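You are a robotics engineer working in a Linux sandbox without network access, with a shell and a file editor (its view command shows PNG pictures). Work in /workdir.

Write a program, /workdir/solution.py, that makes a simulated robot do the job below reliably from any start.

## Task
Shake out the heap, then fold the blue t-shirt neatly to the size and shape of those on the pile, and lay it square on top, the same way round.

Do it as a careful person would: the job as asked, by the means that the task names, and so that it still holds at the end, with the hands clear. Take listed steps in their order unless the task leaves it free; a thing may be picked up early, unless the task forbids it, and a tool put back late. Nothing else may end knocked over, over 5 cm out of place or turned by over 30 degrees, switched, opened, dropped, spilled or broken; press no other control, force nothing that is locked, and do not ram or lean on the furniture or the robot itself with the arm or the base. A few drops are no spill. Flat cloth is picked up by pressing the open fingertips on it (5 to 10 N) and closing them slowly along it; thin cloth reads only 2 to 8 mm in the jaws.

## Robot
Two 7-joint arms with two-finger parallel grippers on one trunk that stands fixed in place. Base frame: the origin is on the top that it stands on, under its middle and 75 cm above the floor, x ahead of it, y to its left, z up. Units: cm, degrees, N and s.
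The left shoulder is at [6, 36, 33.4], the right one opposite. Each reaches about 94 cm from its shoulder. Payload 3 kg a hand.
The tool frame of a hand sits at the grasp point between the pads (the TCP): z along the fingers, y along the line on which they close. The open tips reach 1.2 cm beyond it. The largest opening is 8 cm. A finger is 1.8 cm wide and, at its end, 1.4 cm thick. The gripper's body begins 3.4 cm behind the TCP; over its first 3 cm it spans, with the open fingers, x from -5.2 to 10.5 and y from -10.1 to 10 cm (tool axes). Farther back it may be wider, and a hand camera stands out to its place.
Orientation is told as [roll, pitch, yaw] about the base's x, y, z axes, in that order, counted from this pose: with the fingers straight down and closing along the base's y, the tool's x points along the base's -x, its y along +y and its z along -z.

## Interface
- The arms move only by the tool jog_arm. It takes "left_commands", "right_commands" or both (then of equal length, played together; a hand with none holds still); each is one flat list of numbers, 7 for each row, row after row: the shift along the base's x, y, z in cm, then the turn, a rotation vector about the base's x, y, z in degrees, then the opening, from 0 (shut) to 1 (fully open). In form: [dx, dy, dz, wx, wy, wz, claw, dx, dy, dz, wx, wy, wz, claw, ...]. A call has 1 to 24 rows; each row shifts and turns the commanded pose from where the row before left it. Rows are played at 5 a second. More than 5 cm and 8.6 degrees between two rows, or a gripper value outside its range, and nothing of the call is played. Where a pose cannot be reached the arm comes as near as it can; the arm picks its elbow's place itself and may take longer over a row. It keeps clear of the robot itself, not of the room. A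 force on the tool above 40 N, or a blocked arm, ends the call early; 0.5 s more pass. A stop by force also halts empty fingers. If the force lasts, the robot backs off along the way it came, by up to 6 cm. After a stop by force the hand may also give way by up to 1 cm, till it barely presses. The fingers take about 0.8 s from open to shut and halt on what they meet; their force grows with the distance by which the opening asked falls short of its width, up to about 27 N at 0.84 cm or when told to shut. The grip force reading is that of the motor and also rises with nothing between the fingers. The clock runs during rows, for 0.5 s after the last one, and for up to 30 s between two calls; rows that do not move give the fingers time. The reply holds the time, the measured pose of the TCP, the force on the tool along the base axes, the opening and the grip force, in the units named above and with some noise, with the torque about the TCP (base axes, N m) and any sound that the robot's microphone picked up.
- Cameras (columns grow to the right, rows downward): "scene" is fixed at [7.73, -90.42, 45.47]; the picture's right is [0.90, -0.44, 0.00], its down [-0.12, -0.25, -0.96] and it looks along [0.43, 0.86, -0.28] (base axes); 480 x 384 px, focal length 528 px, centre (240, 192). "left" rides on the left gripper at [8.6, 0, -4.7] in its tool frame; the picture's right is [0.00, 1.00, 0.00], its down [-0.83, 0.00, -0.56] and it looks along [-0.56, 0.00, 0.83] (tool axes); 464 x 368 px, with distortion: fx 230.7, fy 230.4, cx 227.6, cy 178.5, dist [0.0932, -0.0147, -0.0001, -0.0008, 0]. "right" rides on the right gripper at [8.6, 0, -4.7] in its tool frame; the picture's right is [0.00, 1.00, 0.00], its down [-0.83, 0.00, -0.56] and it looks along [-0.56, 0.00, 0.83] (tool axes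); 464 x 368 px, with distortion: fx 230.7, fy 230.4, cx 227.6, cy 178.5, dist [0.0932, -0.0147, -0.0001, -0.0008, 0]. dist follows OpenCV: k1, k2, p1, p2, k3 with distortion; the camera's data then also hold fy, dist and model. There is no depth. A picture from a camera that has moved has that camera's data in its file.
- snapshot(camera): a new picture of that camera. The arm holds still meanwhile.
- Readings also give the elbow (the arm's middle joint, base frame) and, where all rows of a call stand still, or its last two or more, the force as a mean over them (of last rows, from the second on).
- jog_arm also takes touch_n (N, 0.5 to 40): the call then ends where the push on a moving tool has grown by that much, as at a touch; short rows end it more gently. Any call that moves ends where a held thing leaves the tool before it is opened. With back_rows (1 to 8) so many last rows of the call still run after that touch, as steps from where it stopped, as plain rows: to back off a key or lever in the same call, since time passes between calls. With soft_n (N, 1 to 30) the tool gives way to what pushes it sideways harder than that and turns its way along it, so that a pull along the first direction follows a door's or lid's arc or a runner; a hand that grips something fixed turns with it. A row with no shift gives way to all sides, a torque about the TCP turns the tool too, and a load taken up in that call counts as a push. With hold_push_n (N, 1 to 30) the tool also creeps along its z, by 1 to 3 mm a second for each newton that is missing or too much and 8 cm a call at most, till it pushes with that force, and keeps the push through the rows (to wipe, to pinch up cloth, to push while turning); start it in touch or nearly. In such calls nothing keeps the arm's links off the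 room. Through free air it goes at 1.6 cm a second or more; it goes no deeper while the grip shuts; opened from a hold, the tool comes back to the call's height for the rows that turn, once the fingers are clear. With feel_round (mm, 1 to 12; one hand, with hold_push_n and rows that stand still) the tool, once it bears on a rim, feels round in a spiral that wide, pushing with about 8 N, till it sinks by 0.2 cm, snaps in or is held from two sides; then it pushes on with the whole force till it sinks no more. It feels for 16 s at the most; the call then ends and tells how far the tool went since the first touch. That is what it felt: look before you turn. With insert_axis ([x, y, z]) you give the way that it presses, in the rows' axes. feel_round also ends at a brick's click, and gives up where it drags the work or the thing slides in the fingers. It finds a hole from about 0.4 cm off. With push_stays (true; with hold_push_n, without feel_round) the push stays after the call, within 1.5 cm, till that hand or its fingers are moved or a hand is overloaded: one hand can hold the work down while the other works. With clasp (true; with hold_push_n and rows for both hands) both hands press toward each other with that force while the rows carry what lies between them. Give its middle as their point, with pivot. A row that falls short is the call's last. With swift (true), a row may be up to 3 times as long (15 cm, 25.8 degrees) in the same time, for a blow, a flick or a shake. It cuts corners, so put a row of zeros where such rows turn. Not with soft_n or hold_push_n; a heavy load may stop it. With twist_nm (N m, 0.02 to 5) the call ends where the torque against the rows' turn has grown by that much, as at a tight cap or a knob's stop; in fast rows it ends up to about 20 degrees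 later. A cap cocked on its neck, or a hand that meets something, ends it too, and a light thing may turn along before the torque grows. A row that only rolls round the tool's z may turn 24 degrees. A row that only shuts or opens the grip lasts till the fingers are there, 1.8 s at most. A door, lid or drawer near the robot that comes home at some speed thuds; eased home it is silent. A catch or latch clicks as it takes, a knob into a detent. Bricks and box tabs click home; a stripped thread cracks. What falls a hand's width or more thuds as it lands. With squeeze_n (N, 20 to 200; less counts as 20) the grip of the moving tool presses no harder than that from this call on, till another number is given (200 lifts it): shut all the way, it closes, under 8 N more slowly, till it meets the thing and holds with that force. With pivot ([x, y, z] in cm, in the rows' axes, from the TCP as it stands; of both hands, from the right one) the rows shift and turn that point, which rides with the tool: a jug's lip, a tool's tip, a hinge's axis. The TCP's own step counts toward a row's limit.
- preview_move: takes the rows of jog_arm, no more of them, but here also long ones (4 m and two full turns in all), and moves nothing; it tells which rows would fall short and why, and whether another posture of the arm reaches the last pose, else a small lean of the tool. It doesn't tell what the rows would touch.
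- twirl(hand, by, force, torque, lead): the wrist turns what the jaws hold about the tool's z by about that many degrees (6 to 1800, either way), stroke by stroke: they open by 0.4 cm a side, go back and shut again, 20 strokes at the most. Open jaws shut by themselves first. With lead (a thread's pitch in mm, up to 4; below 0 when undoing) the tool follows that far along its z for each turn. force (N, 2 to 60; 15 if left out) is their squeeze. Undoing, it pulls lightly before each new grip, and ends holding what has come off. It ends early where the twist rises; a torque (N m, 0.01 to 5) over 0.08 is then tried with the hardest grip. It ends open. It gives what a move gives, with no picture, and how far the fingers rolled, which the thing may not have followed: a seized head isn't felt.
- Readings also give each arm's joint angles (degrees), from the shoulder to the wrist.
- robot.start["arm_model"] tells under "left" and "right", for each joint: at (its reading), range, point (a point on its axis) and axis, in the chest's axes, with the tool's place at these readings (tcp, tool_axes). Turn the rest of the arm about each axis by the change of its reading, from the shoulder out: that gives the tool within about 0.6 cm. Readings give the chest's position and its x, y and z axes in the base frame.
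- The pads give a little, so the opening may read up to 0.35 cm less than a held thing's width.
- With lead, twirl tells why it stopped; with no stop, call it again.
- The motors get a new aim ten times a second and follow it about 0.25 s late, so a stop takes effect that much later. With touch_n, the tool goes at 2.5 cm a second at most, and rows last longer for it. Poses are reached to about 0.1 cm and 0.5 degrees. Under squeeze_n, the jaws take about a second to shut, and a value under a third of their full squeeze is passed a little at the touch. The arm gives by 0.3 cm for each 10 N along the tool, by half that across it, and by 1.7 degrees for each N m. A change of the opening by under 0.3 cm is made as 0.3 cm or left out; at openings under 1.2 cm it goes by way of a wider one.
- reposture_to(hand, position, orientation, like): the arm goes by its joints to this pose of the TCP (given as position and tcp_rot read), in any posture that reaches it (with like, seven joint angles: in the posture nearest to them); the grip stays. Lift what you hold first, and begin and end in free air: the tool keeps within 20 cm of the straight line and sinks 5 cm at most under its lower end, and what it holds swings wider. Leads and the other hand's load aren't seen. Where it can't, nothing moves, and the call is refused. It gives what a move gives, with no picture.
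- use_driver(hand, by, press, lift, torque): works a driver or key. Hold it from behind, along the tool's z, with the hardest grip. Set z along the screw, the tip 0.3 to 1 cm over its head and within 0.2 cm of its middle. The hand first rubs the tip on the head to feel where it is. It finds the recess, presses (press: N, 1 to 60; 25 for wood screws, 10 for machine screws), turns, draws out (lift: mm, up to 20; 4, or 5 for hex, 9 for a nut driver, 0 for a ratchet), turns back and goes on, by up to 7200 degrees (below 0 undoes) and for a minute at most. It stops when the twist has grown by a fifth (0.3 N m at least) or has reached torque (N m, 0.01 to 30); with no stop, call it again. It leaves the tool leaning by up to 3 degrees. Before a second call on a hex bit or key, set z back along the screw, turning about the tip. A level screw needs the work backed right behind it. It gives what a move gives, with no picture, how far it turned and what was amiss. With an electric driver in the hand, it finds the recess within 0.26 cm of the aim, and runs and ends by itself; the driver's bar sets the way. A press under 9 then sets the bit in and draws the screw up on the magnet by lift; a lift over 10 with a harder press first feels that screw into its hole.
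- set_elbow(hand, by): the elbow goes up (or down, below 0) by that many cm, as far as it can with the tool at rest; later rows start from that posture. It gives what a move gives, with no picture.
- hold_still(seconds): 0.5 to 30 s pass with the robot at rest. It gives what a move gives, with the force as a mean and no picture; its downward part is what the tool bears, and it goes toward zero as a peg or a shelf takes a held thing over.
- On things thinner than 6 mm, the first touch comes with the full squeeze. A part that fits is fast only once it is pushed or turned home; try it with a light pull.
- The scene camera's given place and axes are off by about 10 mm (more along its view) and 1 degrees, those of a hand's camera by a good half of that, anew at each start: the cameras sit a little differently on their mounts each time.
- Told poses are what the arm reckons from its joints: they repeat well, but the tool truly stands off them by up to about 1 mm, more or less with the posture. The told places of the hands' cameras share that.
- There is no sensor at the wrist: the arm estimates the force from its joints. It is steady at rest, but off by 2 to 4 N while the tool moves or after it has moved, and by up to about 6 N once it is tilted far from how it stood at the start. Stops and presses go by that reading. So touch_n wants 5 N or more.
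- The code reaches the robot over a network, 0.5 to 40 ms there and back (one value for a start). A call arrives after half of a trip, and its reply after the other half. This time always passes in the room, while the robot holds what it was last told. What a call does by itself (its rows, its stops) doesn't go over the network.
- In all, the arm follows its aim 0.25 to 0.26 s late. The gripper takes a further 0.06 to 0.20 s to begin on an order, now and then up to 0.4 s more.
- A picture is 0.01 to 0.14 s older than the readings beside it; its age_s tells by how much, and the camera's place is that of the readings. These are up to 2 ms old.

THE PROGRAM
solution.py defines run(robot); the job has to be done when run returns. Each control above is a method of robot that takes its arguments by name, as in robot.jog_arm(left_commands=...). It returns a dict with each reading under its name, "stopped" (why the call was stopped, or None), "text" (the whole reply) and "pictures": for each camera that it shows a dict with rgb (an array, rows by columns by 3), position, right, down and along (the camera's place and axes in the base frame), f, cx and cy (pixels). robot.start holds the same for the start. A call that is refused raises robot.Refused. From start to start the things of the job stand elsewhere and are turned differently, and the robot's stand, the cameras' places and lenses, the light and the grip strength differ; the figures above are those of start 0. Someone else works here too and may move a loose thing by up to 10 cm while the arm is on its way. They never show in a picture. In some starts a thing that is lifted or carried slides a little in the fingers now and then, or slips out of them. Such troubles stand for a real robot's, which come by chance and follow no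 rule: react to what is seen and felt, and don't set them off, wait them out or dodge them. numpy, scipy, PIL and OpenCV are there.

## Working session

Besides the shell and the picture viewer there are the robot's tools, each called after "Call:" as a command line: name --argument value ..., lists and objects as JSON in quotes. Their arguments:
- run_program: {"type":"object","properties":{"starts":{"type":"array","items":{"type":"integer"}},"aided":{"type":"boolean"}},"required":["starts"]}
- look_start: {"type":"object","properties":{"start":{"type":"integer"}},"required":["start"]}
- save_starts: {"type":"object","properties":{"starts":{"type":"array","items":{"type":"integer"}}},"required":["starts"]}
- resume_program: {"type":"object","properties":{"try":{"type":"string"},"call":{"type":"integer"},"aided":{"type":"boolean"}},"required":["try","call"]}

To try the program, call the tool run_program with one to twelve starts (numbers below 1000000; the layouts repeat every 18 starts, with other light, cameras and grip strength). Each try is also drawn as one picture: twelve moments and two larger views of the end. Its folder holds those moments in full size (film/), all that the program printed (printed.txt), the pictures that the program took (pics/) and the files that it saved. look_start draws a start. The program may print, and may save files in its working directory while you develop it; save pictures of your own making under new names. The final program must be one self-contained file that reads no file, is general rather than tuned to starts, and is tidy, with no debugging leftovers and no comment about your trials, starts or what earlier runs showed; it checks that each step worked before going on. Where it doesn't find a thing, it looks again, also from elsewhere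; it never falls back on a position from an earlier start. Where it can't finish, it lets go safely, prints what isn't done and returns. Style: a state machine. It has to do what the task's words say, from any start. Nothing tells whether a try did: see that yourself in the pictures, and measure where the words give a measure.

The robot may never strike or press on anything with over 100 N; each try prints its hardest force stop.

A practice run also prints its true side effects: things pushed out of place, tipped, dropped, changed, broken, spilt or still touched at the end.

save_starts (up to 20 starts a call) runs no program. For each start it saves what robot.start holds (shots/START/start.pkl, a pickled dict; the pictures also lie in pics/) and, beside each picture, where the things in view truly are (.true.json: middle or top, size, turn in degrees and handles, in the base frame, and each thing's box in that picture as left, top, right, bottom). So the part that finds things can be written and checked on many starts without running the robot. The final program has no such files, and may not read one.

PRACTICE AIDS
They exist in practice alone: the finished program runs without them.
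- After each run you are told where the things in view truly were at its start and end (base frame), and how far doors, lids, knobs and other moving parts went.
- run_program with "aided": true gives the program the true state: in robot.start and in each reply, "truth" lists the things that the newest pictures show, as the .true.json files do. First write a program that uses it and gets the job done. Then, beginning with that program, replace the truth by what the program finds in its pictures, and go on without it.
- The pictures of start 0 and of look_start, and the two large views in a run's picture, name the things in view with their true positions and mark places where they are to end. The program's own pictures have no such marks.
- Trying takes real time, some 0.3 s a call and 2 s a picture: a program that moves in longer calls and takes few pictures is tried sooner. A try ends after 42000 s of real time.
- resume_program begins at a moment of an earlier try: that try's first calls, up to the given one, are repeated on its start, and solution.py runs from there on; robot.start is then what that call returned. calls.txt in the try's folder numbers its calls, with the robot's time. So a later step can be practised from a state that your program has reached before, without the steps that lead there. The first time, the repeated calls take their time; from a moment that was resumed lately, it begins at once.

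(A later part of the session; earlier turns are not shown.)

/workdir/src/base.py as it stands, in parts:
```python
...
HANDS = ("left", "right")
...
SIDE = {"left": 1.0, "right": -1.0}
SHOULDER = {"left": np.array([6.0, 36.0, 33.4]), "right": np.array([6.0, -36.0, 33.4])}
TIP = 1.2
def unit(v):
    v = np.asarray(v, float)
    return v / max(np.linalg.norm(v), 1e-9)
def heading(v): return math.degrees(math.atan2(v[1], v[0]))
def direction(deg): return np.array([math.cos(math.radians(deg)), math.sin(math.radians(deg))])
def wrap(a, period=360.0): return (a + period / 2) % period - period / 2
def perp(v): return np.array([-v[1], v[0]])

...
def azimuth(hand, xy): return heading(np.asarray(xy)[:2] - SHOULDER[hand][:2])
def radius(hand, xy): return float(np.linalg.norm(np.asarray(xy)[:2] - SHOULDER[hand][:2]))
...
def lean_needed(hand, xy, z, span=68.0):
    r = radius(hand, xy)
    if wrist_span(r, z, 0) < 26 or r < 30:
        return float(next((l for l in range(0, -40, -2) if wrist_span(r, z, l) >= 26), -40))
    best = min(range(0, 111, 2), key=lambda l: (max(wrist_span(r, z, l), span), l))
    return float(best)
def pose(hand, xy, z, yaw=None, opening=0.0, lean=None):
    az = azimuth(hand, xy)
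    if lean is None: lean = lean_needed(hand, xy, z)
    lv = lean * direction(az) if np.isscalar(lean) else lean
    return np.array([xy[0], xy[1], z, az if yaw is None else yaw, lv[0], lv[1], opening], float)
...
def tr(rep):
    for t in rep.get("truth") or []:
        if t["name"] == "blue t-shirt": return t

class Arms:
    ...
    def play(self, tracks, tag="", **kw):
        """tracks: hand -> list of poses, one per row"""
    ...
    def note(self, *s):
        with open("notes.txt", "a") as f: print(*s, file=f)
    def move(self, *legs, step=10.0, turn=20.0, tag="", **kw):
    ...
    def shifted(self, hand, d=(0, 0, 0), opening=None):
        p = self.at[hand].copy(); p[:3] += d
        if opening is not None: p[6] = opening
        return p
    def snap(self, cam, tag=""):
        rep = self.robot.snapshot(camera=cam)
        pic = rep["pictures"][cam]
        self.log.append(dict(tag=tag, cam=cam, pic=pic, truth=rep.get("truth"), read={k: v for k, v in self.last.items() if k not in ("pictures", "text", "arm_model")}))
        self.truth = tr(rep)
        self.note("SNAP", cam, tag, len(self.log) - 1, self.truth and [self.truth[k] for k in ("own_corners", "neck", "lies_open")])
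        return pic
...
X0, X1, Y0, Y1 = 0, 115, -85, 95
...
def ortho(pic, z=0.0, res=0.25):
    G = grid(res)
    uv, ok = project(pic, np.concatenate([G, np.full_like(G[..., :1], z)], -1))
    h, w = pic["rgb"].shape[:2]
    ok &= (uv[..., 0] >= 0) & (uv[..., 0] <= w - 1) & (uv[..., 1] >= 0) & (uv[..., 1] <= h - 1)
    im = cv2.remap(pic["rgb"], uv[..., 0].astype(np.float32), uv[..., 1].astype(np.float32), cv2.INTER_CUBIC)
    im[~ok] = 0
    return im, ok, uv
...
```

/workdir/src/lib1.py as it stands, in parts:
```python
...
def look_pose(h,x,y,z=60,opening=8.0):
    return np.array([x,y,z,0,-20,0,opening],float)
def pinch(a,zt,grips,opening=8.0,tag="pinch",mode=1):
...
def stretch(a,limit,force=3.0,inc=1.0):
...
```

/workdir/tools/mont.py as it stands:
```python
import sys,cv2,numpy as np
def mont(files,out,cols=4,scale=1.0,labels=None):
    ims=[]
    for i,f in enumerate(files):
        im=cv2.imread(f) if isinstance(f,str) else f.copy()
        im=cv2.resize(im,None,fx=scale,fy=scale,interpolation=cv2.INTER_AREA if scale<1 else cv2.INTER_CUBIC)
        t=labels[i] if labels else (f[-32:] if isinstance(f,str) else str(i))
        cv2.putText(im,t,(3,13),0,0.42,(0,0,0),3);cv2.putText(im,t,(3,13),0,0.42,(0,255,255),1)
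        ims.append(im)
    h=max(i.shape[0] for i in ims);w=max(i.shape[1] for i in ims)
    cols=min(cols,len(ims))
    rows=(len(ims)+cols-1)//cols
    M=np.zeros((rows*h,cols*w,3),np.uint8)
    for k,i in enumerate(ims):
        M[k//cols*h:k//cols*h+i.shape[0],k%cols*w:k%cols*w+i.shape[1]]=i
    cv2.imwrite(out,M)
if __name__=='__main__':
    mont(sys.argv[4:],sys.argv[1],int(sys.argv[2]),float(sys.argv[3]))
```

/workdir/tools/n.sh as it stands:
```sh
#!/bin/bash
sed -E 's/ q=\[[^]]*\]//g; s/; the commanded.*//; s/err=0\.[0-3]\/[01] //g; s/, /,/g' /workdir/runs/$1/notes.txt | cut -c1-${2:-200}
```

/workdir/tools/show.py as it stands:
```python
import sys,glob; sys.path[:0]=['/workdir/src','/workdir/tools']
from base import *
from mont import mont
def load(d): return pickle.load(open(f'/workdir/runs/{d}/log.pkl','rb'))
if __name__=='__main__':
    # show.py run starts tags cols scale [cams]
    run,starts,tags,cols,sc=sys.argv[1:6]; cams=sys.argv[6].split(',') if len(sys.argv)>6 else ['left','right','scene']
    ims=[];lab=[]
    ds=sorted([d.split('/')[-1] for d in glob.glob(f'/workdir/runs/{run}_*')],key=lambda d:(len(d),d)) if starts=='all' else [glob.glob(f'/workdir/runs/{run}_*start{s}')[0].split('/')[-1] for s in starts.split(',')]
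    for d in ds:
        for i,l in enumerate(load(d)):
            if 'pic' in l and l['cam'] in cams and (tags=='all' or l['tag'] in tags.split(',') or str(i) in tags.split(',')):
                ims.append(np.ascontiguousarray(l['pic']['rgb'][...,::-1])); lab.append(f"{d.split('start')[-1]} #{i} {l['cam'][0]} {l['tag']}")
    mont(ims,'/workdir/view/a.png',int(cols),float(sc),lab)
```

View /workdir/view/a.png

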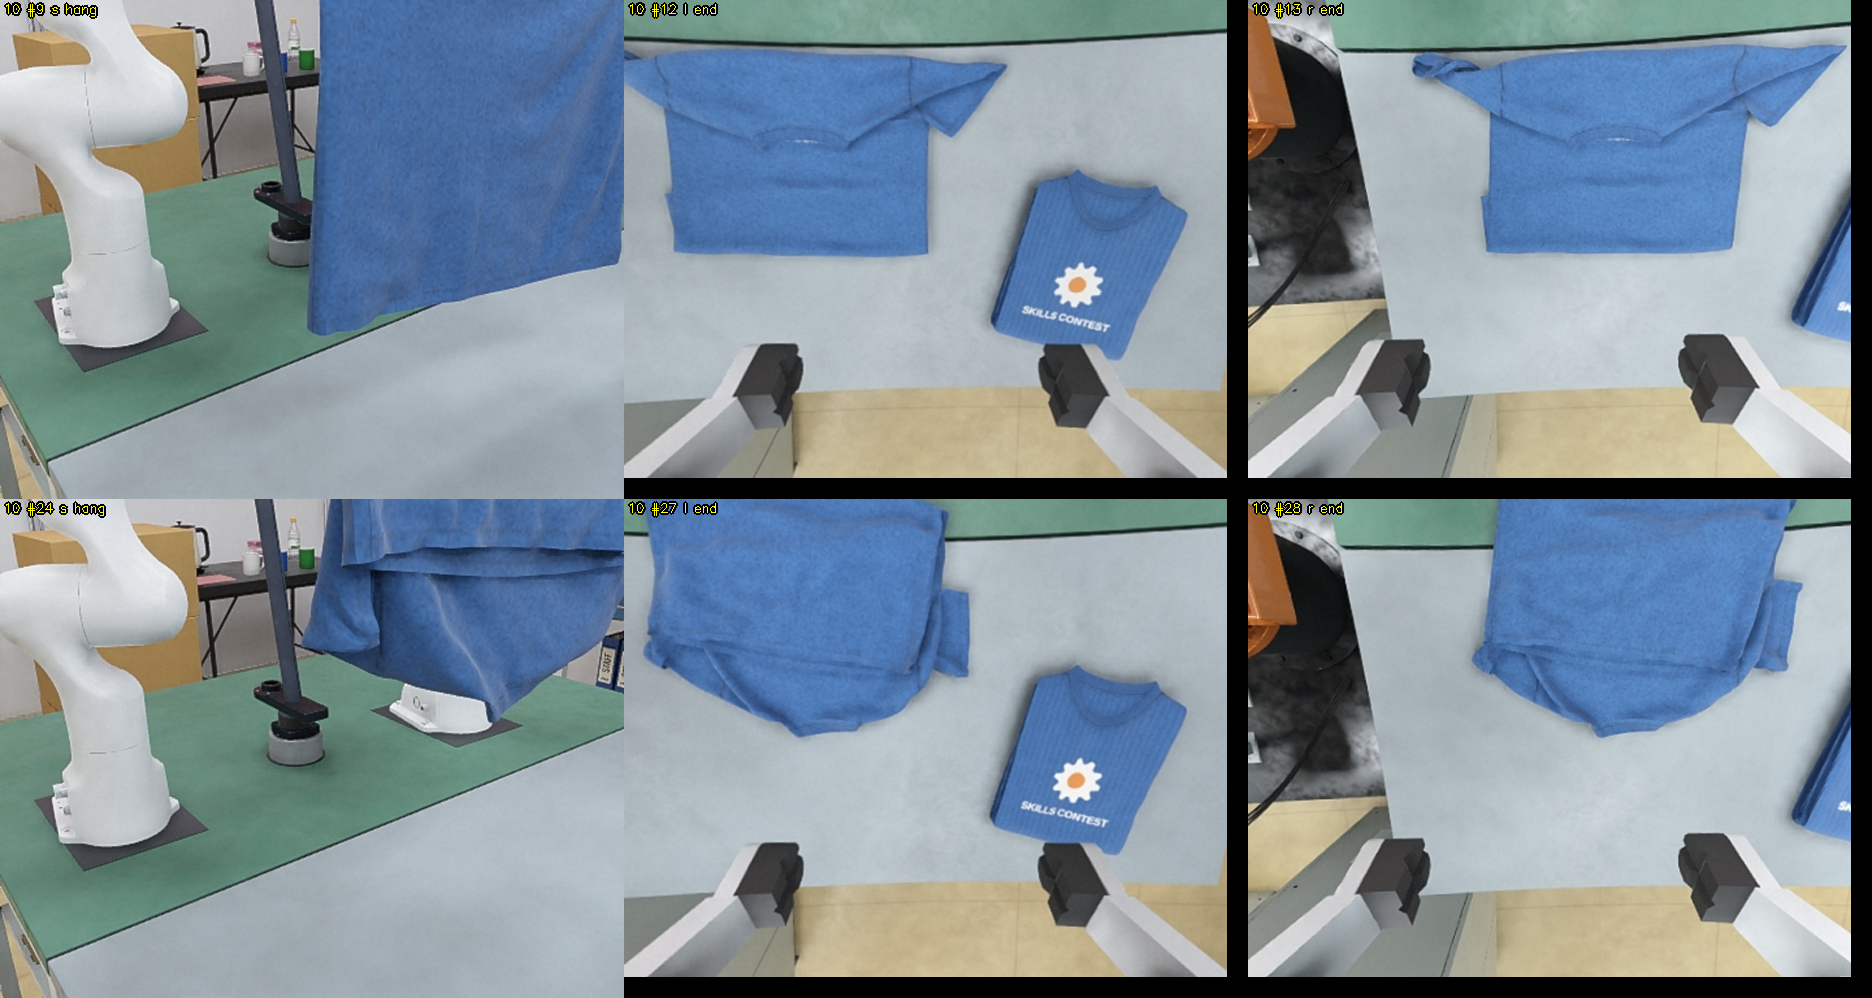

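```bash
cd /workdir; cat > src/e3.py <<'E'
def go(a,robot):
    zt=0.0
    a.move({"right":a.shifted("right",(0,0,0),8)},{"right":pose("right",(42,-37),12,0,8)},tag="free")
    a.snap("scene","diag"); c=np.array(a.truth["own_corners"])
    h=c[2,:2]; inw=unit([-1,-1])
    pinch(a,zt,{"right":(h+inw*2,perp(inw))},opening=5)
    up=lambda d,x,z,**k:dict({h:pose(h,(x,-6+SIDE[h]*d/2),z,0) for h in HANDS},**k)
    a.move({"left":pose("left",(42,32),15,0),"right":pose("right",(58,0),15,30)},up(44,55,40),up(48,76,76),tag="up")
    d=stretch(a,53,2.5,1.5)
    a.snap("scene","hang");a.snap("left","hang");a.snap("right","hang")
    d=50
    a.move(up(d,80,72),up(d,58,44),step=4.9,tag="lay")
    a.snap("scene","mid");a.snap("left","mid");a.snap("right","mid")
    a.move(up(d,36,20),up(d,27,8),step=4.9,tag="lay")
    a.move({h:a.shifted(h,(0,0,0),4) for h in HANDS},{h:a.shifted(h,(4,0,7),4) for h in HANDS},{"left":look_pose("left",50,15,52),"right":look_pose("right",50,-20,52)},tag="look")
    a.snap("scene","end");a.snap("left","end"); a.snap("right","end")
E
cat src/base.py src/lib1.py src/e3.py > solution.py; python3 tools/mock.py 10
```

```text
(no output)
```

Call:
resume_program --try "008_start10" --call 28 --aided true

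```text
start 10: the program ran to its end; ended at 73 s after 18 calls; force stops 0; side effects: none; picture: runs/011_start10/film.png
truly, at the start (base frame, cm): blue t-shirt middle [46.4, -23.6, 5.3], its own corners (two of the hem, then the upper outer ends) [[54.8, -27.4, 0.1], [52.2, -25.6, 0.1], [55.1, -18.6, 2.5], [54.0, -19.3, 0.0]], the middle of its top edge [43.4, -22.7, 8.7], 10% lying open
truly, at the end (base frame, cm): blue t-shirt middle [40.8, -4.7, 1.0], its own corners (two of the hem, then the upper outer ends) [[38.0, 11.4, 0.2], [28.0, 21.0, 0.3], [22.1, -29.1, 2.0], [76.9, -4.0, 0.1]], the middle of its top edge [48.2, -28.7, 0.1], 56% lying open
```

```bash
cd /workdir; tools/n.sh $(ls runs | tail -1) | grep -v -E "^stretch|SNAP (left|right)"; python3 tools/show.py 011 all hang,mid,end 3 1.1; cat runs/011_start10/calls.txt | tail -n+27 | tr '\n' ';'
```

```text
free n=3S dt=2.4 t=52.1 real=30 r[42,-37,12,0,0,0] F=[0,-1,0] o=8.00/0
SNAP scene diag 1 [[[59.2,6.5,1.5],[30.5,33.4,1.4],[63.1,15.8,0.0],[37.6,-27.5,1.5]],[50.1,-18.2,0.1],0.43]
pinch down n=8S dt=2.5 t=54.6 real=32 r[62,14,2,45,0,0] F=[2,1,-1] o=5.00/0
pinch shut n=3 dt=6.0 t=60.6 real=83 r[62,15,1,45,0,0] err=0.5/0 F=[1,2,6] o=0.44/9
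up n=12S dt=3.3 t=63.9 real=43 l[76,18,76,0,58,-15] F=[-1,-3,0] o=0.69/10 r[76,-30,75,0,53,5] err=0.6/1 F=[2,1,-3] o=0.42/8
span 47.8 T 1.8
span 50.8 T 5.4
SNAP scene hang 6 [[[71.0,10.5,47.7],[75.9,18.9,73.0],[77.8,-31.5,76.0],[73.3,-3.1,14.3]],[71.8,-27.2,40.7],0.12]
lay n=10 dt=2.7 t=67.3 real=31 l[58,19,44,0,0,0] F=[1,-5,1] o=0.73/11 r[58,-31,44,0,0,0] F=[1,4,-2] o=0.44/9
SNAP scene mid 10 [[[52.5,11.2,15.2],[55.5,19.5,42.5],[59.6,-31.1,42.8],[77.0,-4.0,0.1]],[53.7,-28.5,9.7],0.2]
lay n=11 dt=2.8 t=70.1 real=34 l[27,19,8,0,-17,14] F=[0,-3,2] o=0.71/10 r[27,-31,8,0,-34,-8] F=[-1,2,0] o=0.42/9
look n=7S dt=3.1 t=73.2 real=17 l[50,15,52,0,-20,0] F=[0,1,0] o=8.00/0 r[50,-20,52,0,-20,0] F=[-1,1,-1] o=8.00/0
SNAP scene end 15 [[[38.0,11.4,0.2],[28.0,21.0,0.3],[22.1,-29.1,2.0],[76.9,-4.0,0.1]],[48.2,-28.7,0.1],0.56]
27 45.7 s snapshot;28 49.7 s jog_arm;29 52.1 s jog_arm;30 52.2 s snapshot;31 54.6 s jog_arm;32 60.6 s jog_arm;33 63.9 s jog_arm;34 64.6 s jog_arm;35 64.7 s snapshot;36 64.7 s snapshot;37 64.7 s snapshot;38 67.3 s jog_arm;39 67.3 s snapshot;40 67.3 s snapshot;41 67.4 s snapshot;42 70.1 s jog_arm;43 73.2 s jog_arm;44 73.3 s snapshot;45 73.3 s snapshot;46 73.3 s snapshot;
```

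View /workdir/view/a.png

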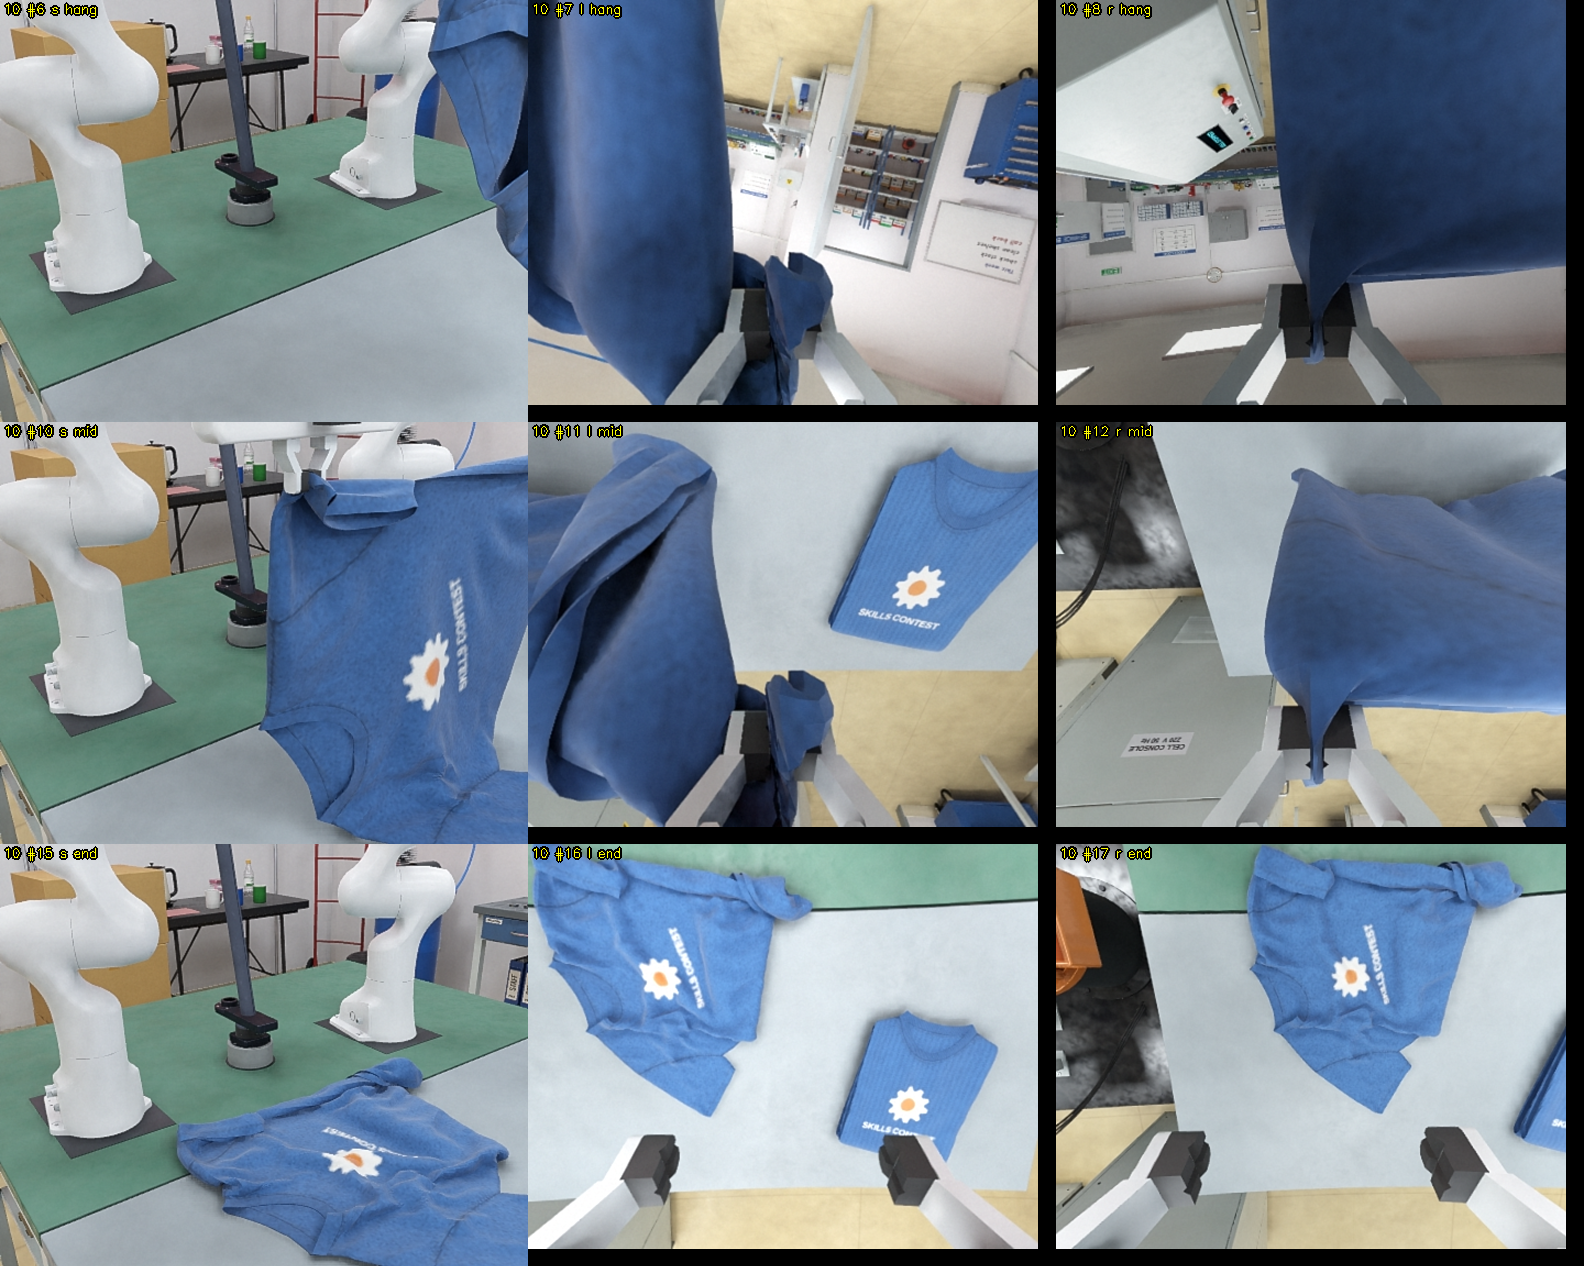

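```bash
cd /workdir; cat > tools/orth.py <<'E'
import sys,glob; sys.path[:0]=['/workdir/src','/workdir/tools']
from base import *
from mont import mont
from show import load
def draw(l,z=0.3,box=(15,95,-50,40),res=0.12,gridstep=10):
    im,ok,_=ortho(l['pic'],z,res); im=im[...,::-1].copy()
    px=lambda x,y:(int(round((y-Y0)/res)),int(round((x-X0)/res)))
    for x in range(0,120,gridstep):
        for y in range(-80,100,gridstep): cv2.drawMarker(im,px(x,y),(0,0,0),0,5)
        cv2.putText(im,str(x),px(x,box[2]),0,.4,(0,0,255))
    for y in range(-80,100,gridstep): cv2.putText(im,str(y),px(box[1]-1,y),0,.4,(0,0,255))
    t=tr(l)
    if t:
        for c in t['own_corners']+[t['neck']]: cv2.circle(im,px(*c[:2]),3,(0,255,255),-1)
    a,b=px(box[0],box[2]),px(box[1],box[3])
    return im[a[1]:b[1],a[0]:b[0]]
if __name__=='__main__':
    mont([draw(load('010_start10')[13],box=(25,90,-45,35)),draw(load('011_start10')[17],box=(25,90,-45,35)),draw(load('009_start10')[1],box=(25,90,-45,35)),draw(load('008_start10')[1],3.9,box=(40,100,10,80))],'view/a.png',2)
E
python3 tools/orth.py
```

```text
(no output)
```

View /workdir/view/a.png

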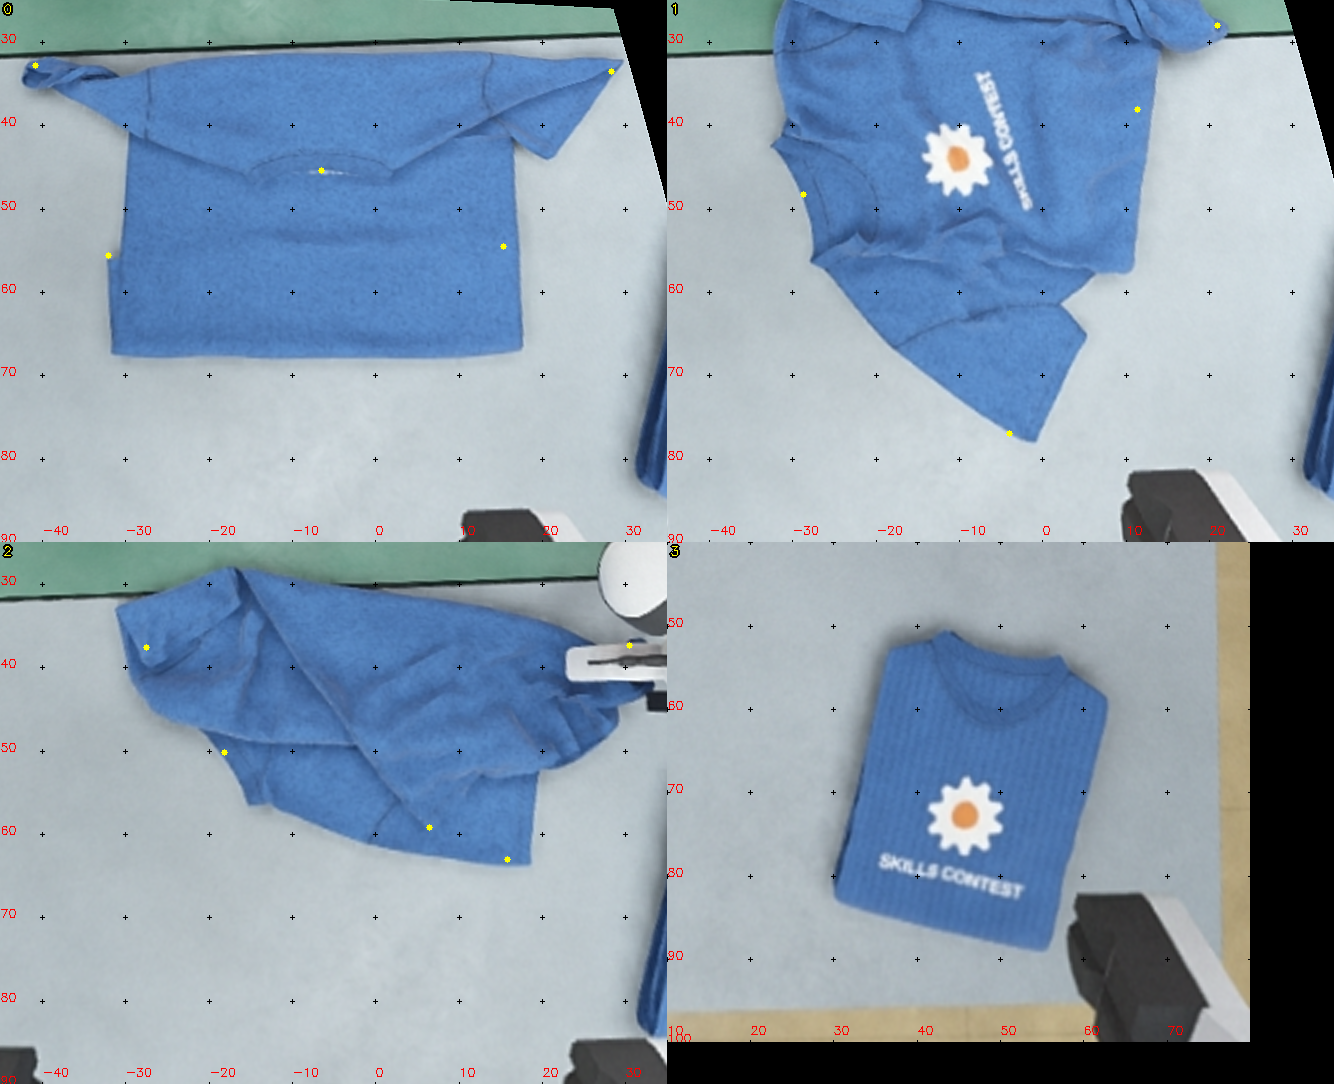

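```bash
cd /workdir; cat >> src/lib1.py <<'E'

def pinch(a,zt,grips,opening=4.0,tag="pinch",high=8):
    """grips: hand -> (xy, yaw)"""
    over={h:pose(h,xy,zt+high,yaw,opening,lean=float(np.clip(lean_needed(h,xy,zt+4,70),-20,20))) for h,(xy,yaw) in grips.items()}
    down={h:p.copy() for h,p in over.items()}
    for p in down.values(): p[2]=zt+TIP+0.7
    a.move(over,dict(down,step=4),tag=tag+" down")
    a.move({h:a.shifted(h) for h in grips}|{"rows":2},hold_push_n=7,tag=tag+" press")
    a.note("height",[round(a.at[h][2]-zt,2) for h in grips])
    a.move({h:a.shifted(h,opening=0) for h in grips},tag=tag+" shut")
def line_pinch(a,zt,pl,pr,**k):
    th=90+wrap(heading(np.array(pl)-pr)-90)
    pinch(a,zt,{"left":(pl,th-180),"right":(pr,th)},**k)
def held(a):
    l,r=a.at["left"],a.at["right"]
    return (l[:2]+r[:2])/2, 90+wrap(heading(l-r)-90), np.linalg.norm(l[:2]-r[:2])
def carry(a,zt,way,tag="carry"):
    """way: list of (centre, heading, span, z, step)"""
    c,th,d=held(a); cur=np.array([*c,th,d,(a.at["left"][2]+a.at["right"][2])/2-zt]); th0=th
    tracks={h:[] for h in HANDS}
    for c,th,d,z,step in way:
        goal=np.array([*c,th,d,z]); dl=goal-cur
        n=max(1,math.ceil((np.linalg.norm(dl[[0,1,4]])+abs(dl[3])/2+abs(math.radians(dl[2]))*d/2)/step))
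        for k in range(n):
            w=cur+dl*(k+1)/n
            for h in HANDS:
                p=pose(h,w[:2]+SIDE[h]*direction(w[2])*w[3]/2,w[4]+zt,a.at[h][3]+w[2]-th0)
                lim=20+6*max(0,w[4]-2)
                p[4:6]*=min(1,lim/max(1e-6,np.linalg.norm(p[4:6])))
                prev=(tracks[h] or [a.at[h]])[-1]; dv=p[4:6]-prev[4:6]
                p[4:6]=prev[4:6]+dv*min(1,16/max(1e-6,np.linalg.norm(dv)))
                tracks[h].append(p)
        cur=goal
    a.play(tracks,tag=tag)
def release(a,hands=HANDS,op=3.5,d=(0,0)):
    a.move({h:a.shifted(h,(0,0,0),op) for h in hands},{h:a.shifted(h,(*d,5),op) for h in hands}|{"step":3},tag="release")
def look(a,tag,x=48):
    a.move({h:pose(h,SHOULDER[h][:2]+direction(azimuth(h,a.at[h]))*np.clip(radius(h,a.at[h]),38,70),18,a.at[h][3],4) for h in HANDS if a.at[h][2]<15},
           {"left":look_pose("left",x,18,58),"right":look_pose("right",x,-18,58)},step=14,turn=25,tag="look")
    a.snap("left",tag); a.snap("right",tag)
    return np.array(a.truth["own_corners"])[:,:2],np.array(a.truth["neck"][:2])
E
cat > src/e3.py <<'E'
def go(a,robot):
    zt=0.0
    a.move({"left":a.shifted("left",(0,0,0),8)},{"left":pose("left",(42,30),12,0,8)},tag="free")
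    a.snap("scene","diag"); c=np.array(a.truth["own_corners"])
    h=c[2,:2]; inw=unit([-1,-1])
    pinch(a,zt,{"left":(h+inw*1,-135)},opening=5)
    up=lambda d,z:{h:pose(h,(52,-6+SIDE[h]*d/2),z,-90*SIDE[h]) for h in HANDS}
    a.move(up(55,30),up(68,58),tag="up")
    carry(a,zt,[((82,-6),90,68,57,8),((82,-6),90,68,51,2),((32,-6),90,68,3,7)],"SS")
    release(a); c,n=look(a,"SS")
    c=c[:2]; c=c[np.argsort(-c[:,1])]; u=unit(c[0]-c[1]); v=perp(u)
    line_pinch(a,zt,c[0]-1.5*u+2*v,c[1]+1.5*u+2*v)
    _,_,d=held(a)
    carry(a,zt,[((60,-6),90,d,35,10),((34,-6),90,d,68,10),((24,-6),90,d,67,5),((24,-6),90,d,63,2),((78,-6),90,d,7,7),((84,-6),90,d,2.5,4)],"HH")
    release(a); c,n=look(a,"HH")
    def frame(c,n):
        hc=c[:2].mean(0); ax=unit(n-hc); a.note("frame",hc,n,np.linalg.norm(n-hc),np.linalg.norm(c[0]-c[1]))
        return hc,ax,perp(ax)
    hc,ax,b=frame(c,n)
    if np.linalg.norm(n-hc)<55: return
    b=b*np.sign(b[1])
    line_pinch(a,zt,hc+2*ax+14*b,n-4.5*ax+14*b)
    m,th,d=held(a)
    carry(a,zt,[(m+(0,-14),th+10,d,18,7),((58,-5),90,d,52,9),((81,-5),90,d,55,8),((81,-5),90,d,51,2),((40,-5),90,d,9,7),((35,-5),90,d,2.2,4)],"A")
    release(a); c,n=look(a,"A")
    pl,pr=np.array([33,-5+d/2]),np.array([33,-5-d/2])
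    line_pinch(a,zt,pl+(28,0),pr+(28,0))
    m,th,d=held(a)
    carry(a,zt,[(m+(-24,0),th,d,24,6),(m+(-24,0),th,d,23,1),(m+(-4,0),th,d,4,5),(m+(-1,0),th,d,2.2,3)],"B")
    release(a); c,n=look(a,"B")
E
cat src/base.py src/lib1.py src/e3.py > solution.py; python3 tools/mock.py 10
```

```text
(no output)
```

Call:
resume_program --try "008_start10" --call 28 --aided true

```text
start 10: the program ran to its end; ended at 131 s after 37 calls; force stops 0; side effects: none; picture: runs/012_start10/film.png
truly, at the start (base frame, cm): blue t-shirt middle [46.4, -23.6, 5.3], its own corners (two of the hem, then the upper outer ends) [[54.8, -27.4, 0.1], [52.2, -25.6, 0.1], [55.1, -18.6, 2.5], [54.0, -19.3, 0.0]], the middle of its top edge [43.4, -22.7, 8.7], 10% lying open
truly, at the end (base frame, cm): blue t-shirt middle [47.5, -11.0, 1.3], its own corners (two of the hem, then the upper outer ends) [[50.9, 23.6, 0.1], [46.3, 20.8, 0.1], [50.0, -24.5, 0.7], [53.0, -29.7, 0.0]], the middle of its top edge [49.0, -40.0, 0.1], 46% lying open
```

```bash
cd /workdir; tools/n.sh $(ls runs | tail -1) 170| grep -v -E "^stretch|SNAP (left)|^look|^release|^pinch (down|press)"; python3 tools/show.py 012 all SS,HH,A,B 2 1.5 right
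```

```text
free n=3S dt=3.1 t=52.8 real=38 l[42,30,12,0,0,0] F=[-1,1,1] o=8.00/0
SNAP scene diag 1 [[[58.9,2.2,1.5],[38.0,28.3,0.1],[61.6,12.6,0.0],[31.5,-38.9,3.2]],[52.4,-23.5,0.1],0.42]
height [np.float64(1.57)]
pinch shut n=1 dt=5.6 t=61.8 real=71 l[61,12,2,-135,0,0] F=[0,0,1] o=0.34/11
up n=8S dt=2.7 t=64.5 real=39 l[52,28,58,-90,0,0] F=[0,-2,1] o=0.34/11 r[52,-40,58,90,0,0] F=[0,2,-3] o=0.40/37
SS n=17S dt=4.0 t=68.5 real=51 l[32,28,3,-90,-17,5] F=[0,0,0] o=0.32/11 r[32,-40,3,90,-20,3] F=[-1,1,-1] o=0.40/37
SNAP right SS 10 [[[77.3,-33.0,0.1],[79.3,15.1,0.1],[31.2,28.2,1.1],[30.2,-40.7,0.6]],[43.6,-6.9,0.5],0.73]
height [np.float64(1.62),np.float64(1.4)]
pinch shut n=1 dt=5.5 t=81.8 real=50 l[77,14,2,-93,0,0] F=[0,0,2] o=0.25/8 r[75,-31,1,88,0,0] F=[0,0,3] o=0.44/10
HH n=24S dt=6.3 t=88.1 real=46 l[69,17,16,-90,0,0] F=[0,0,0] o=0.25/8 r[69,-29,16,90,0,0] F=[1,2,-2] o=0.44/11
HH n=4S dt=1.5 t=89.6 real=16 l[84,16,3,-90,15,-4] F=[0,0,2] o=0.25/8 r[84,-29,2,90,7,1] F=[1,0,-2] o=0.42/11
SNAP right HH 19 [[[85.6,-29.8,0.1],[86.7,17.3,0.9],[37.8,19.2,0.7],[33.2,-28.5,0.0]],[21.6,-3.5,0.1],0.92]
frame [86.15 -6.25] [21.6 -3.5] 64.60855206549672 47.1128432595614
height [np.float64(1.99),np.float64(1.45)]
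pinch shut n=1 dt=5.5 t=103.2 real=55 l[85,8,2,-183,18,-6] F=[0,0,5] o=0.23/12 r[27,10,1,-2,0,0] F=[0,0,1] o=0.40/37
A n=24S dt=6.3 t=109.5 real=65 l[54,24,23,-90,0,0] F=[0,0,1] o=0.23/12 r[54,-34,23,90,0,0] F=[1,1,-1] o=0.36/37
A n=6S dt=1.7 t=111.2 real=18 l[35,24,2,-90,-5,2] F=[1,1,2] o=0.23/12 r[35,-34,2,90,-12,-1] F=[0,1,1] o=0.36/37
SNAP right A 28 [[[71.0,20.2,0.1],[43.8,21.7,0.4],[50.4,-25.4,0.4],[83.7,-25.4,0.0]],[48.2,-39.2,0.1],0.74]
height [np.float64(1.48),np.float64(1.41)]
pinch shut n=1 dt=5.5 t=124.2 real=53 l[61,24,1,-90,0,0] F=[0,-1,2] o=0.23/14 r[61,-34,1,90,0,0] F=[2,2,2] o=0.38/14
B n=15S dt=3.5 t=127.7 real=40 l[60,24,2,-90,0,0] F=[0,0,2] o=0.23/14 r[60,-34,2,90,0,0] F=[2,0,0] o=0.38/14
SNAP right B 36 [[[50.9,23.6,0.1],[46.3,20.8,0.1],[50.0,-24.5,0.7],[53.0,-29.7,0.0]],[49.0,-40.0,0.1],0.46]
```

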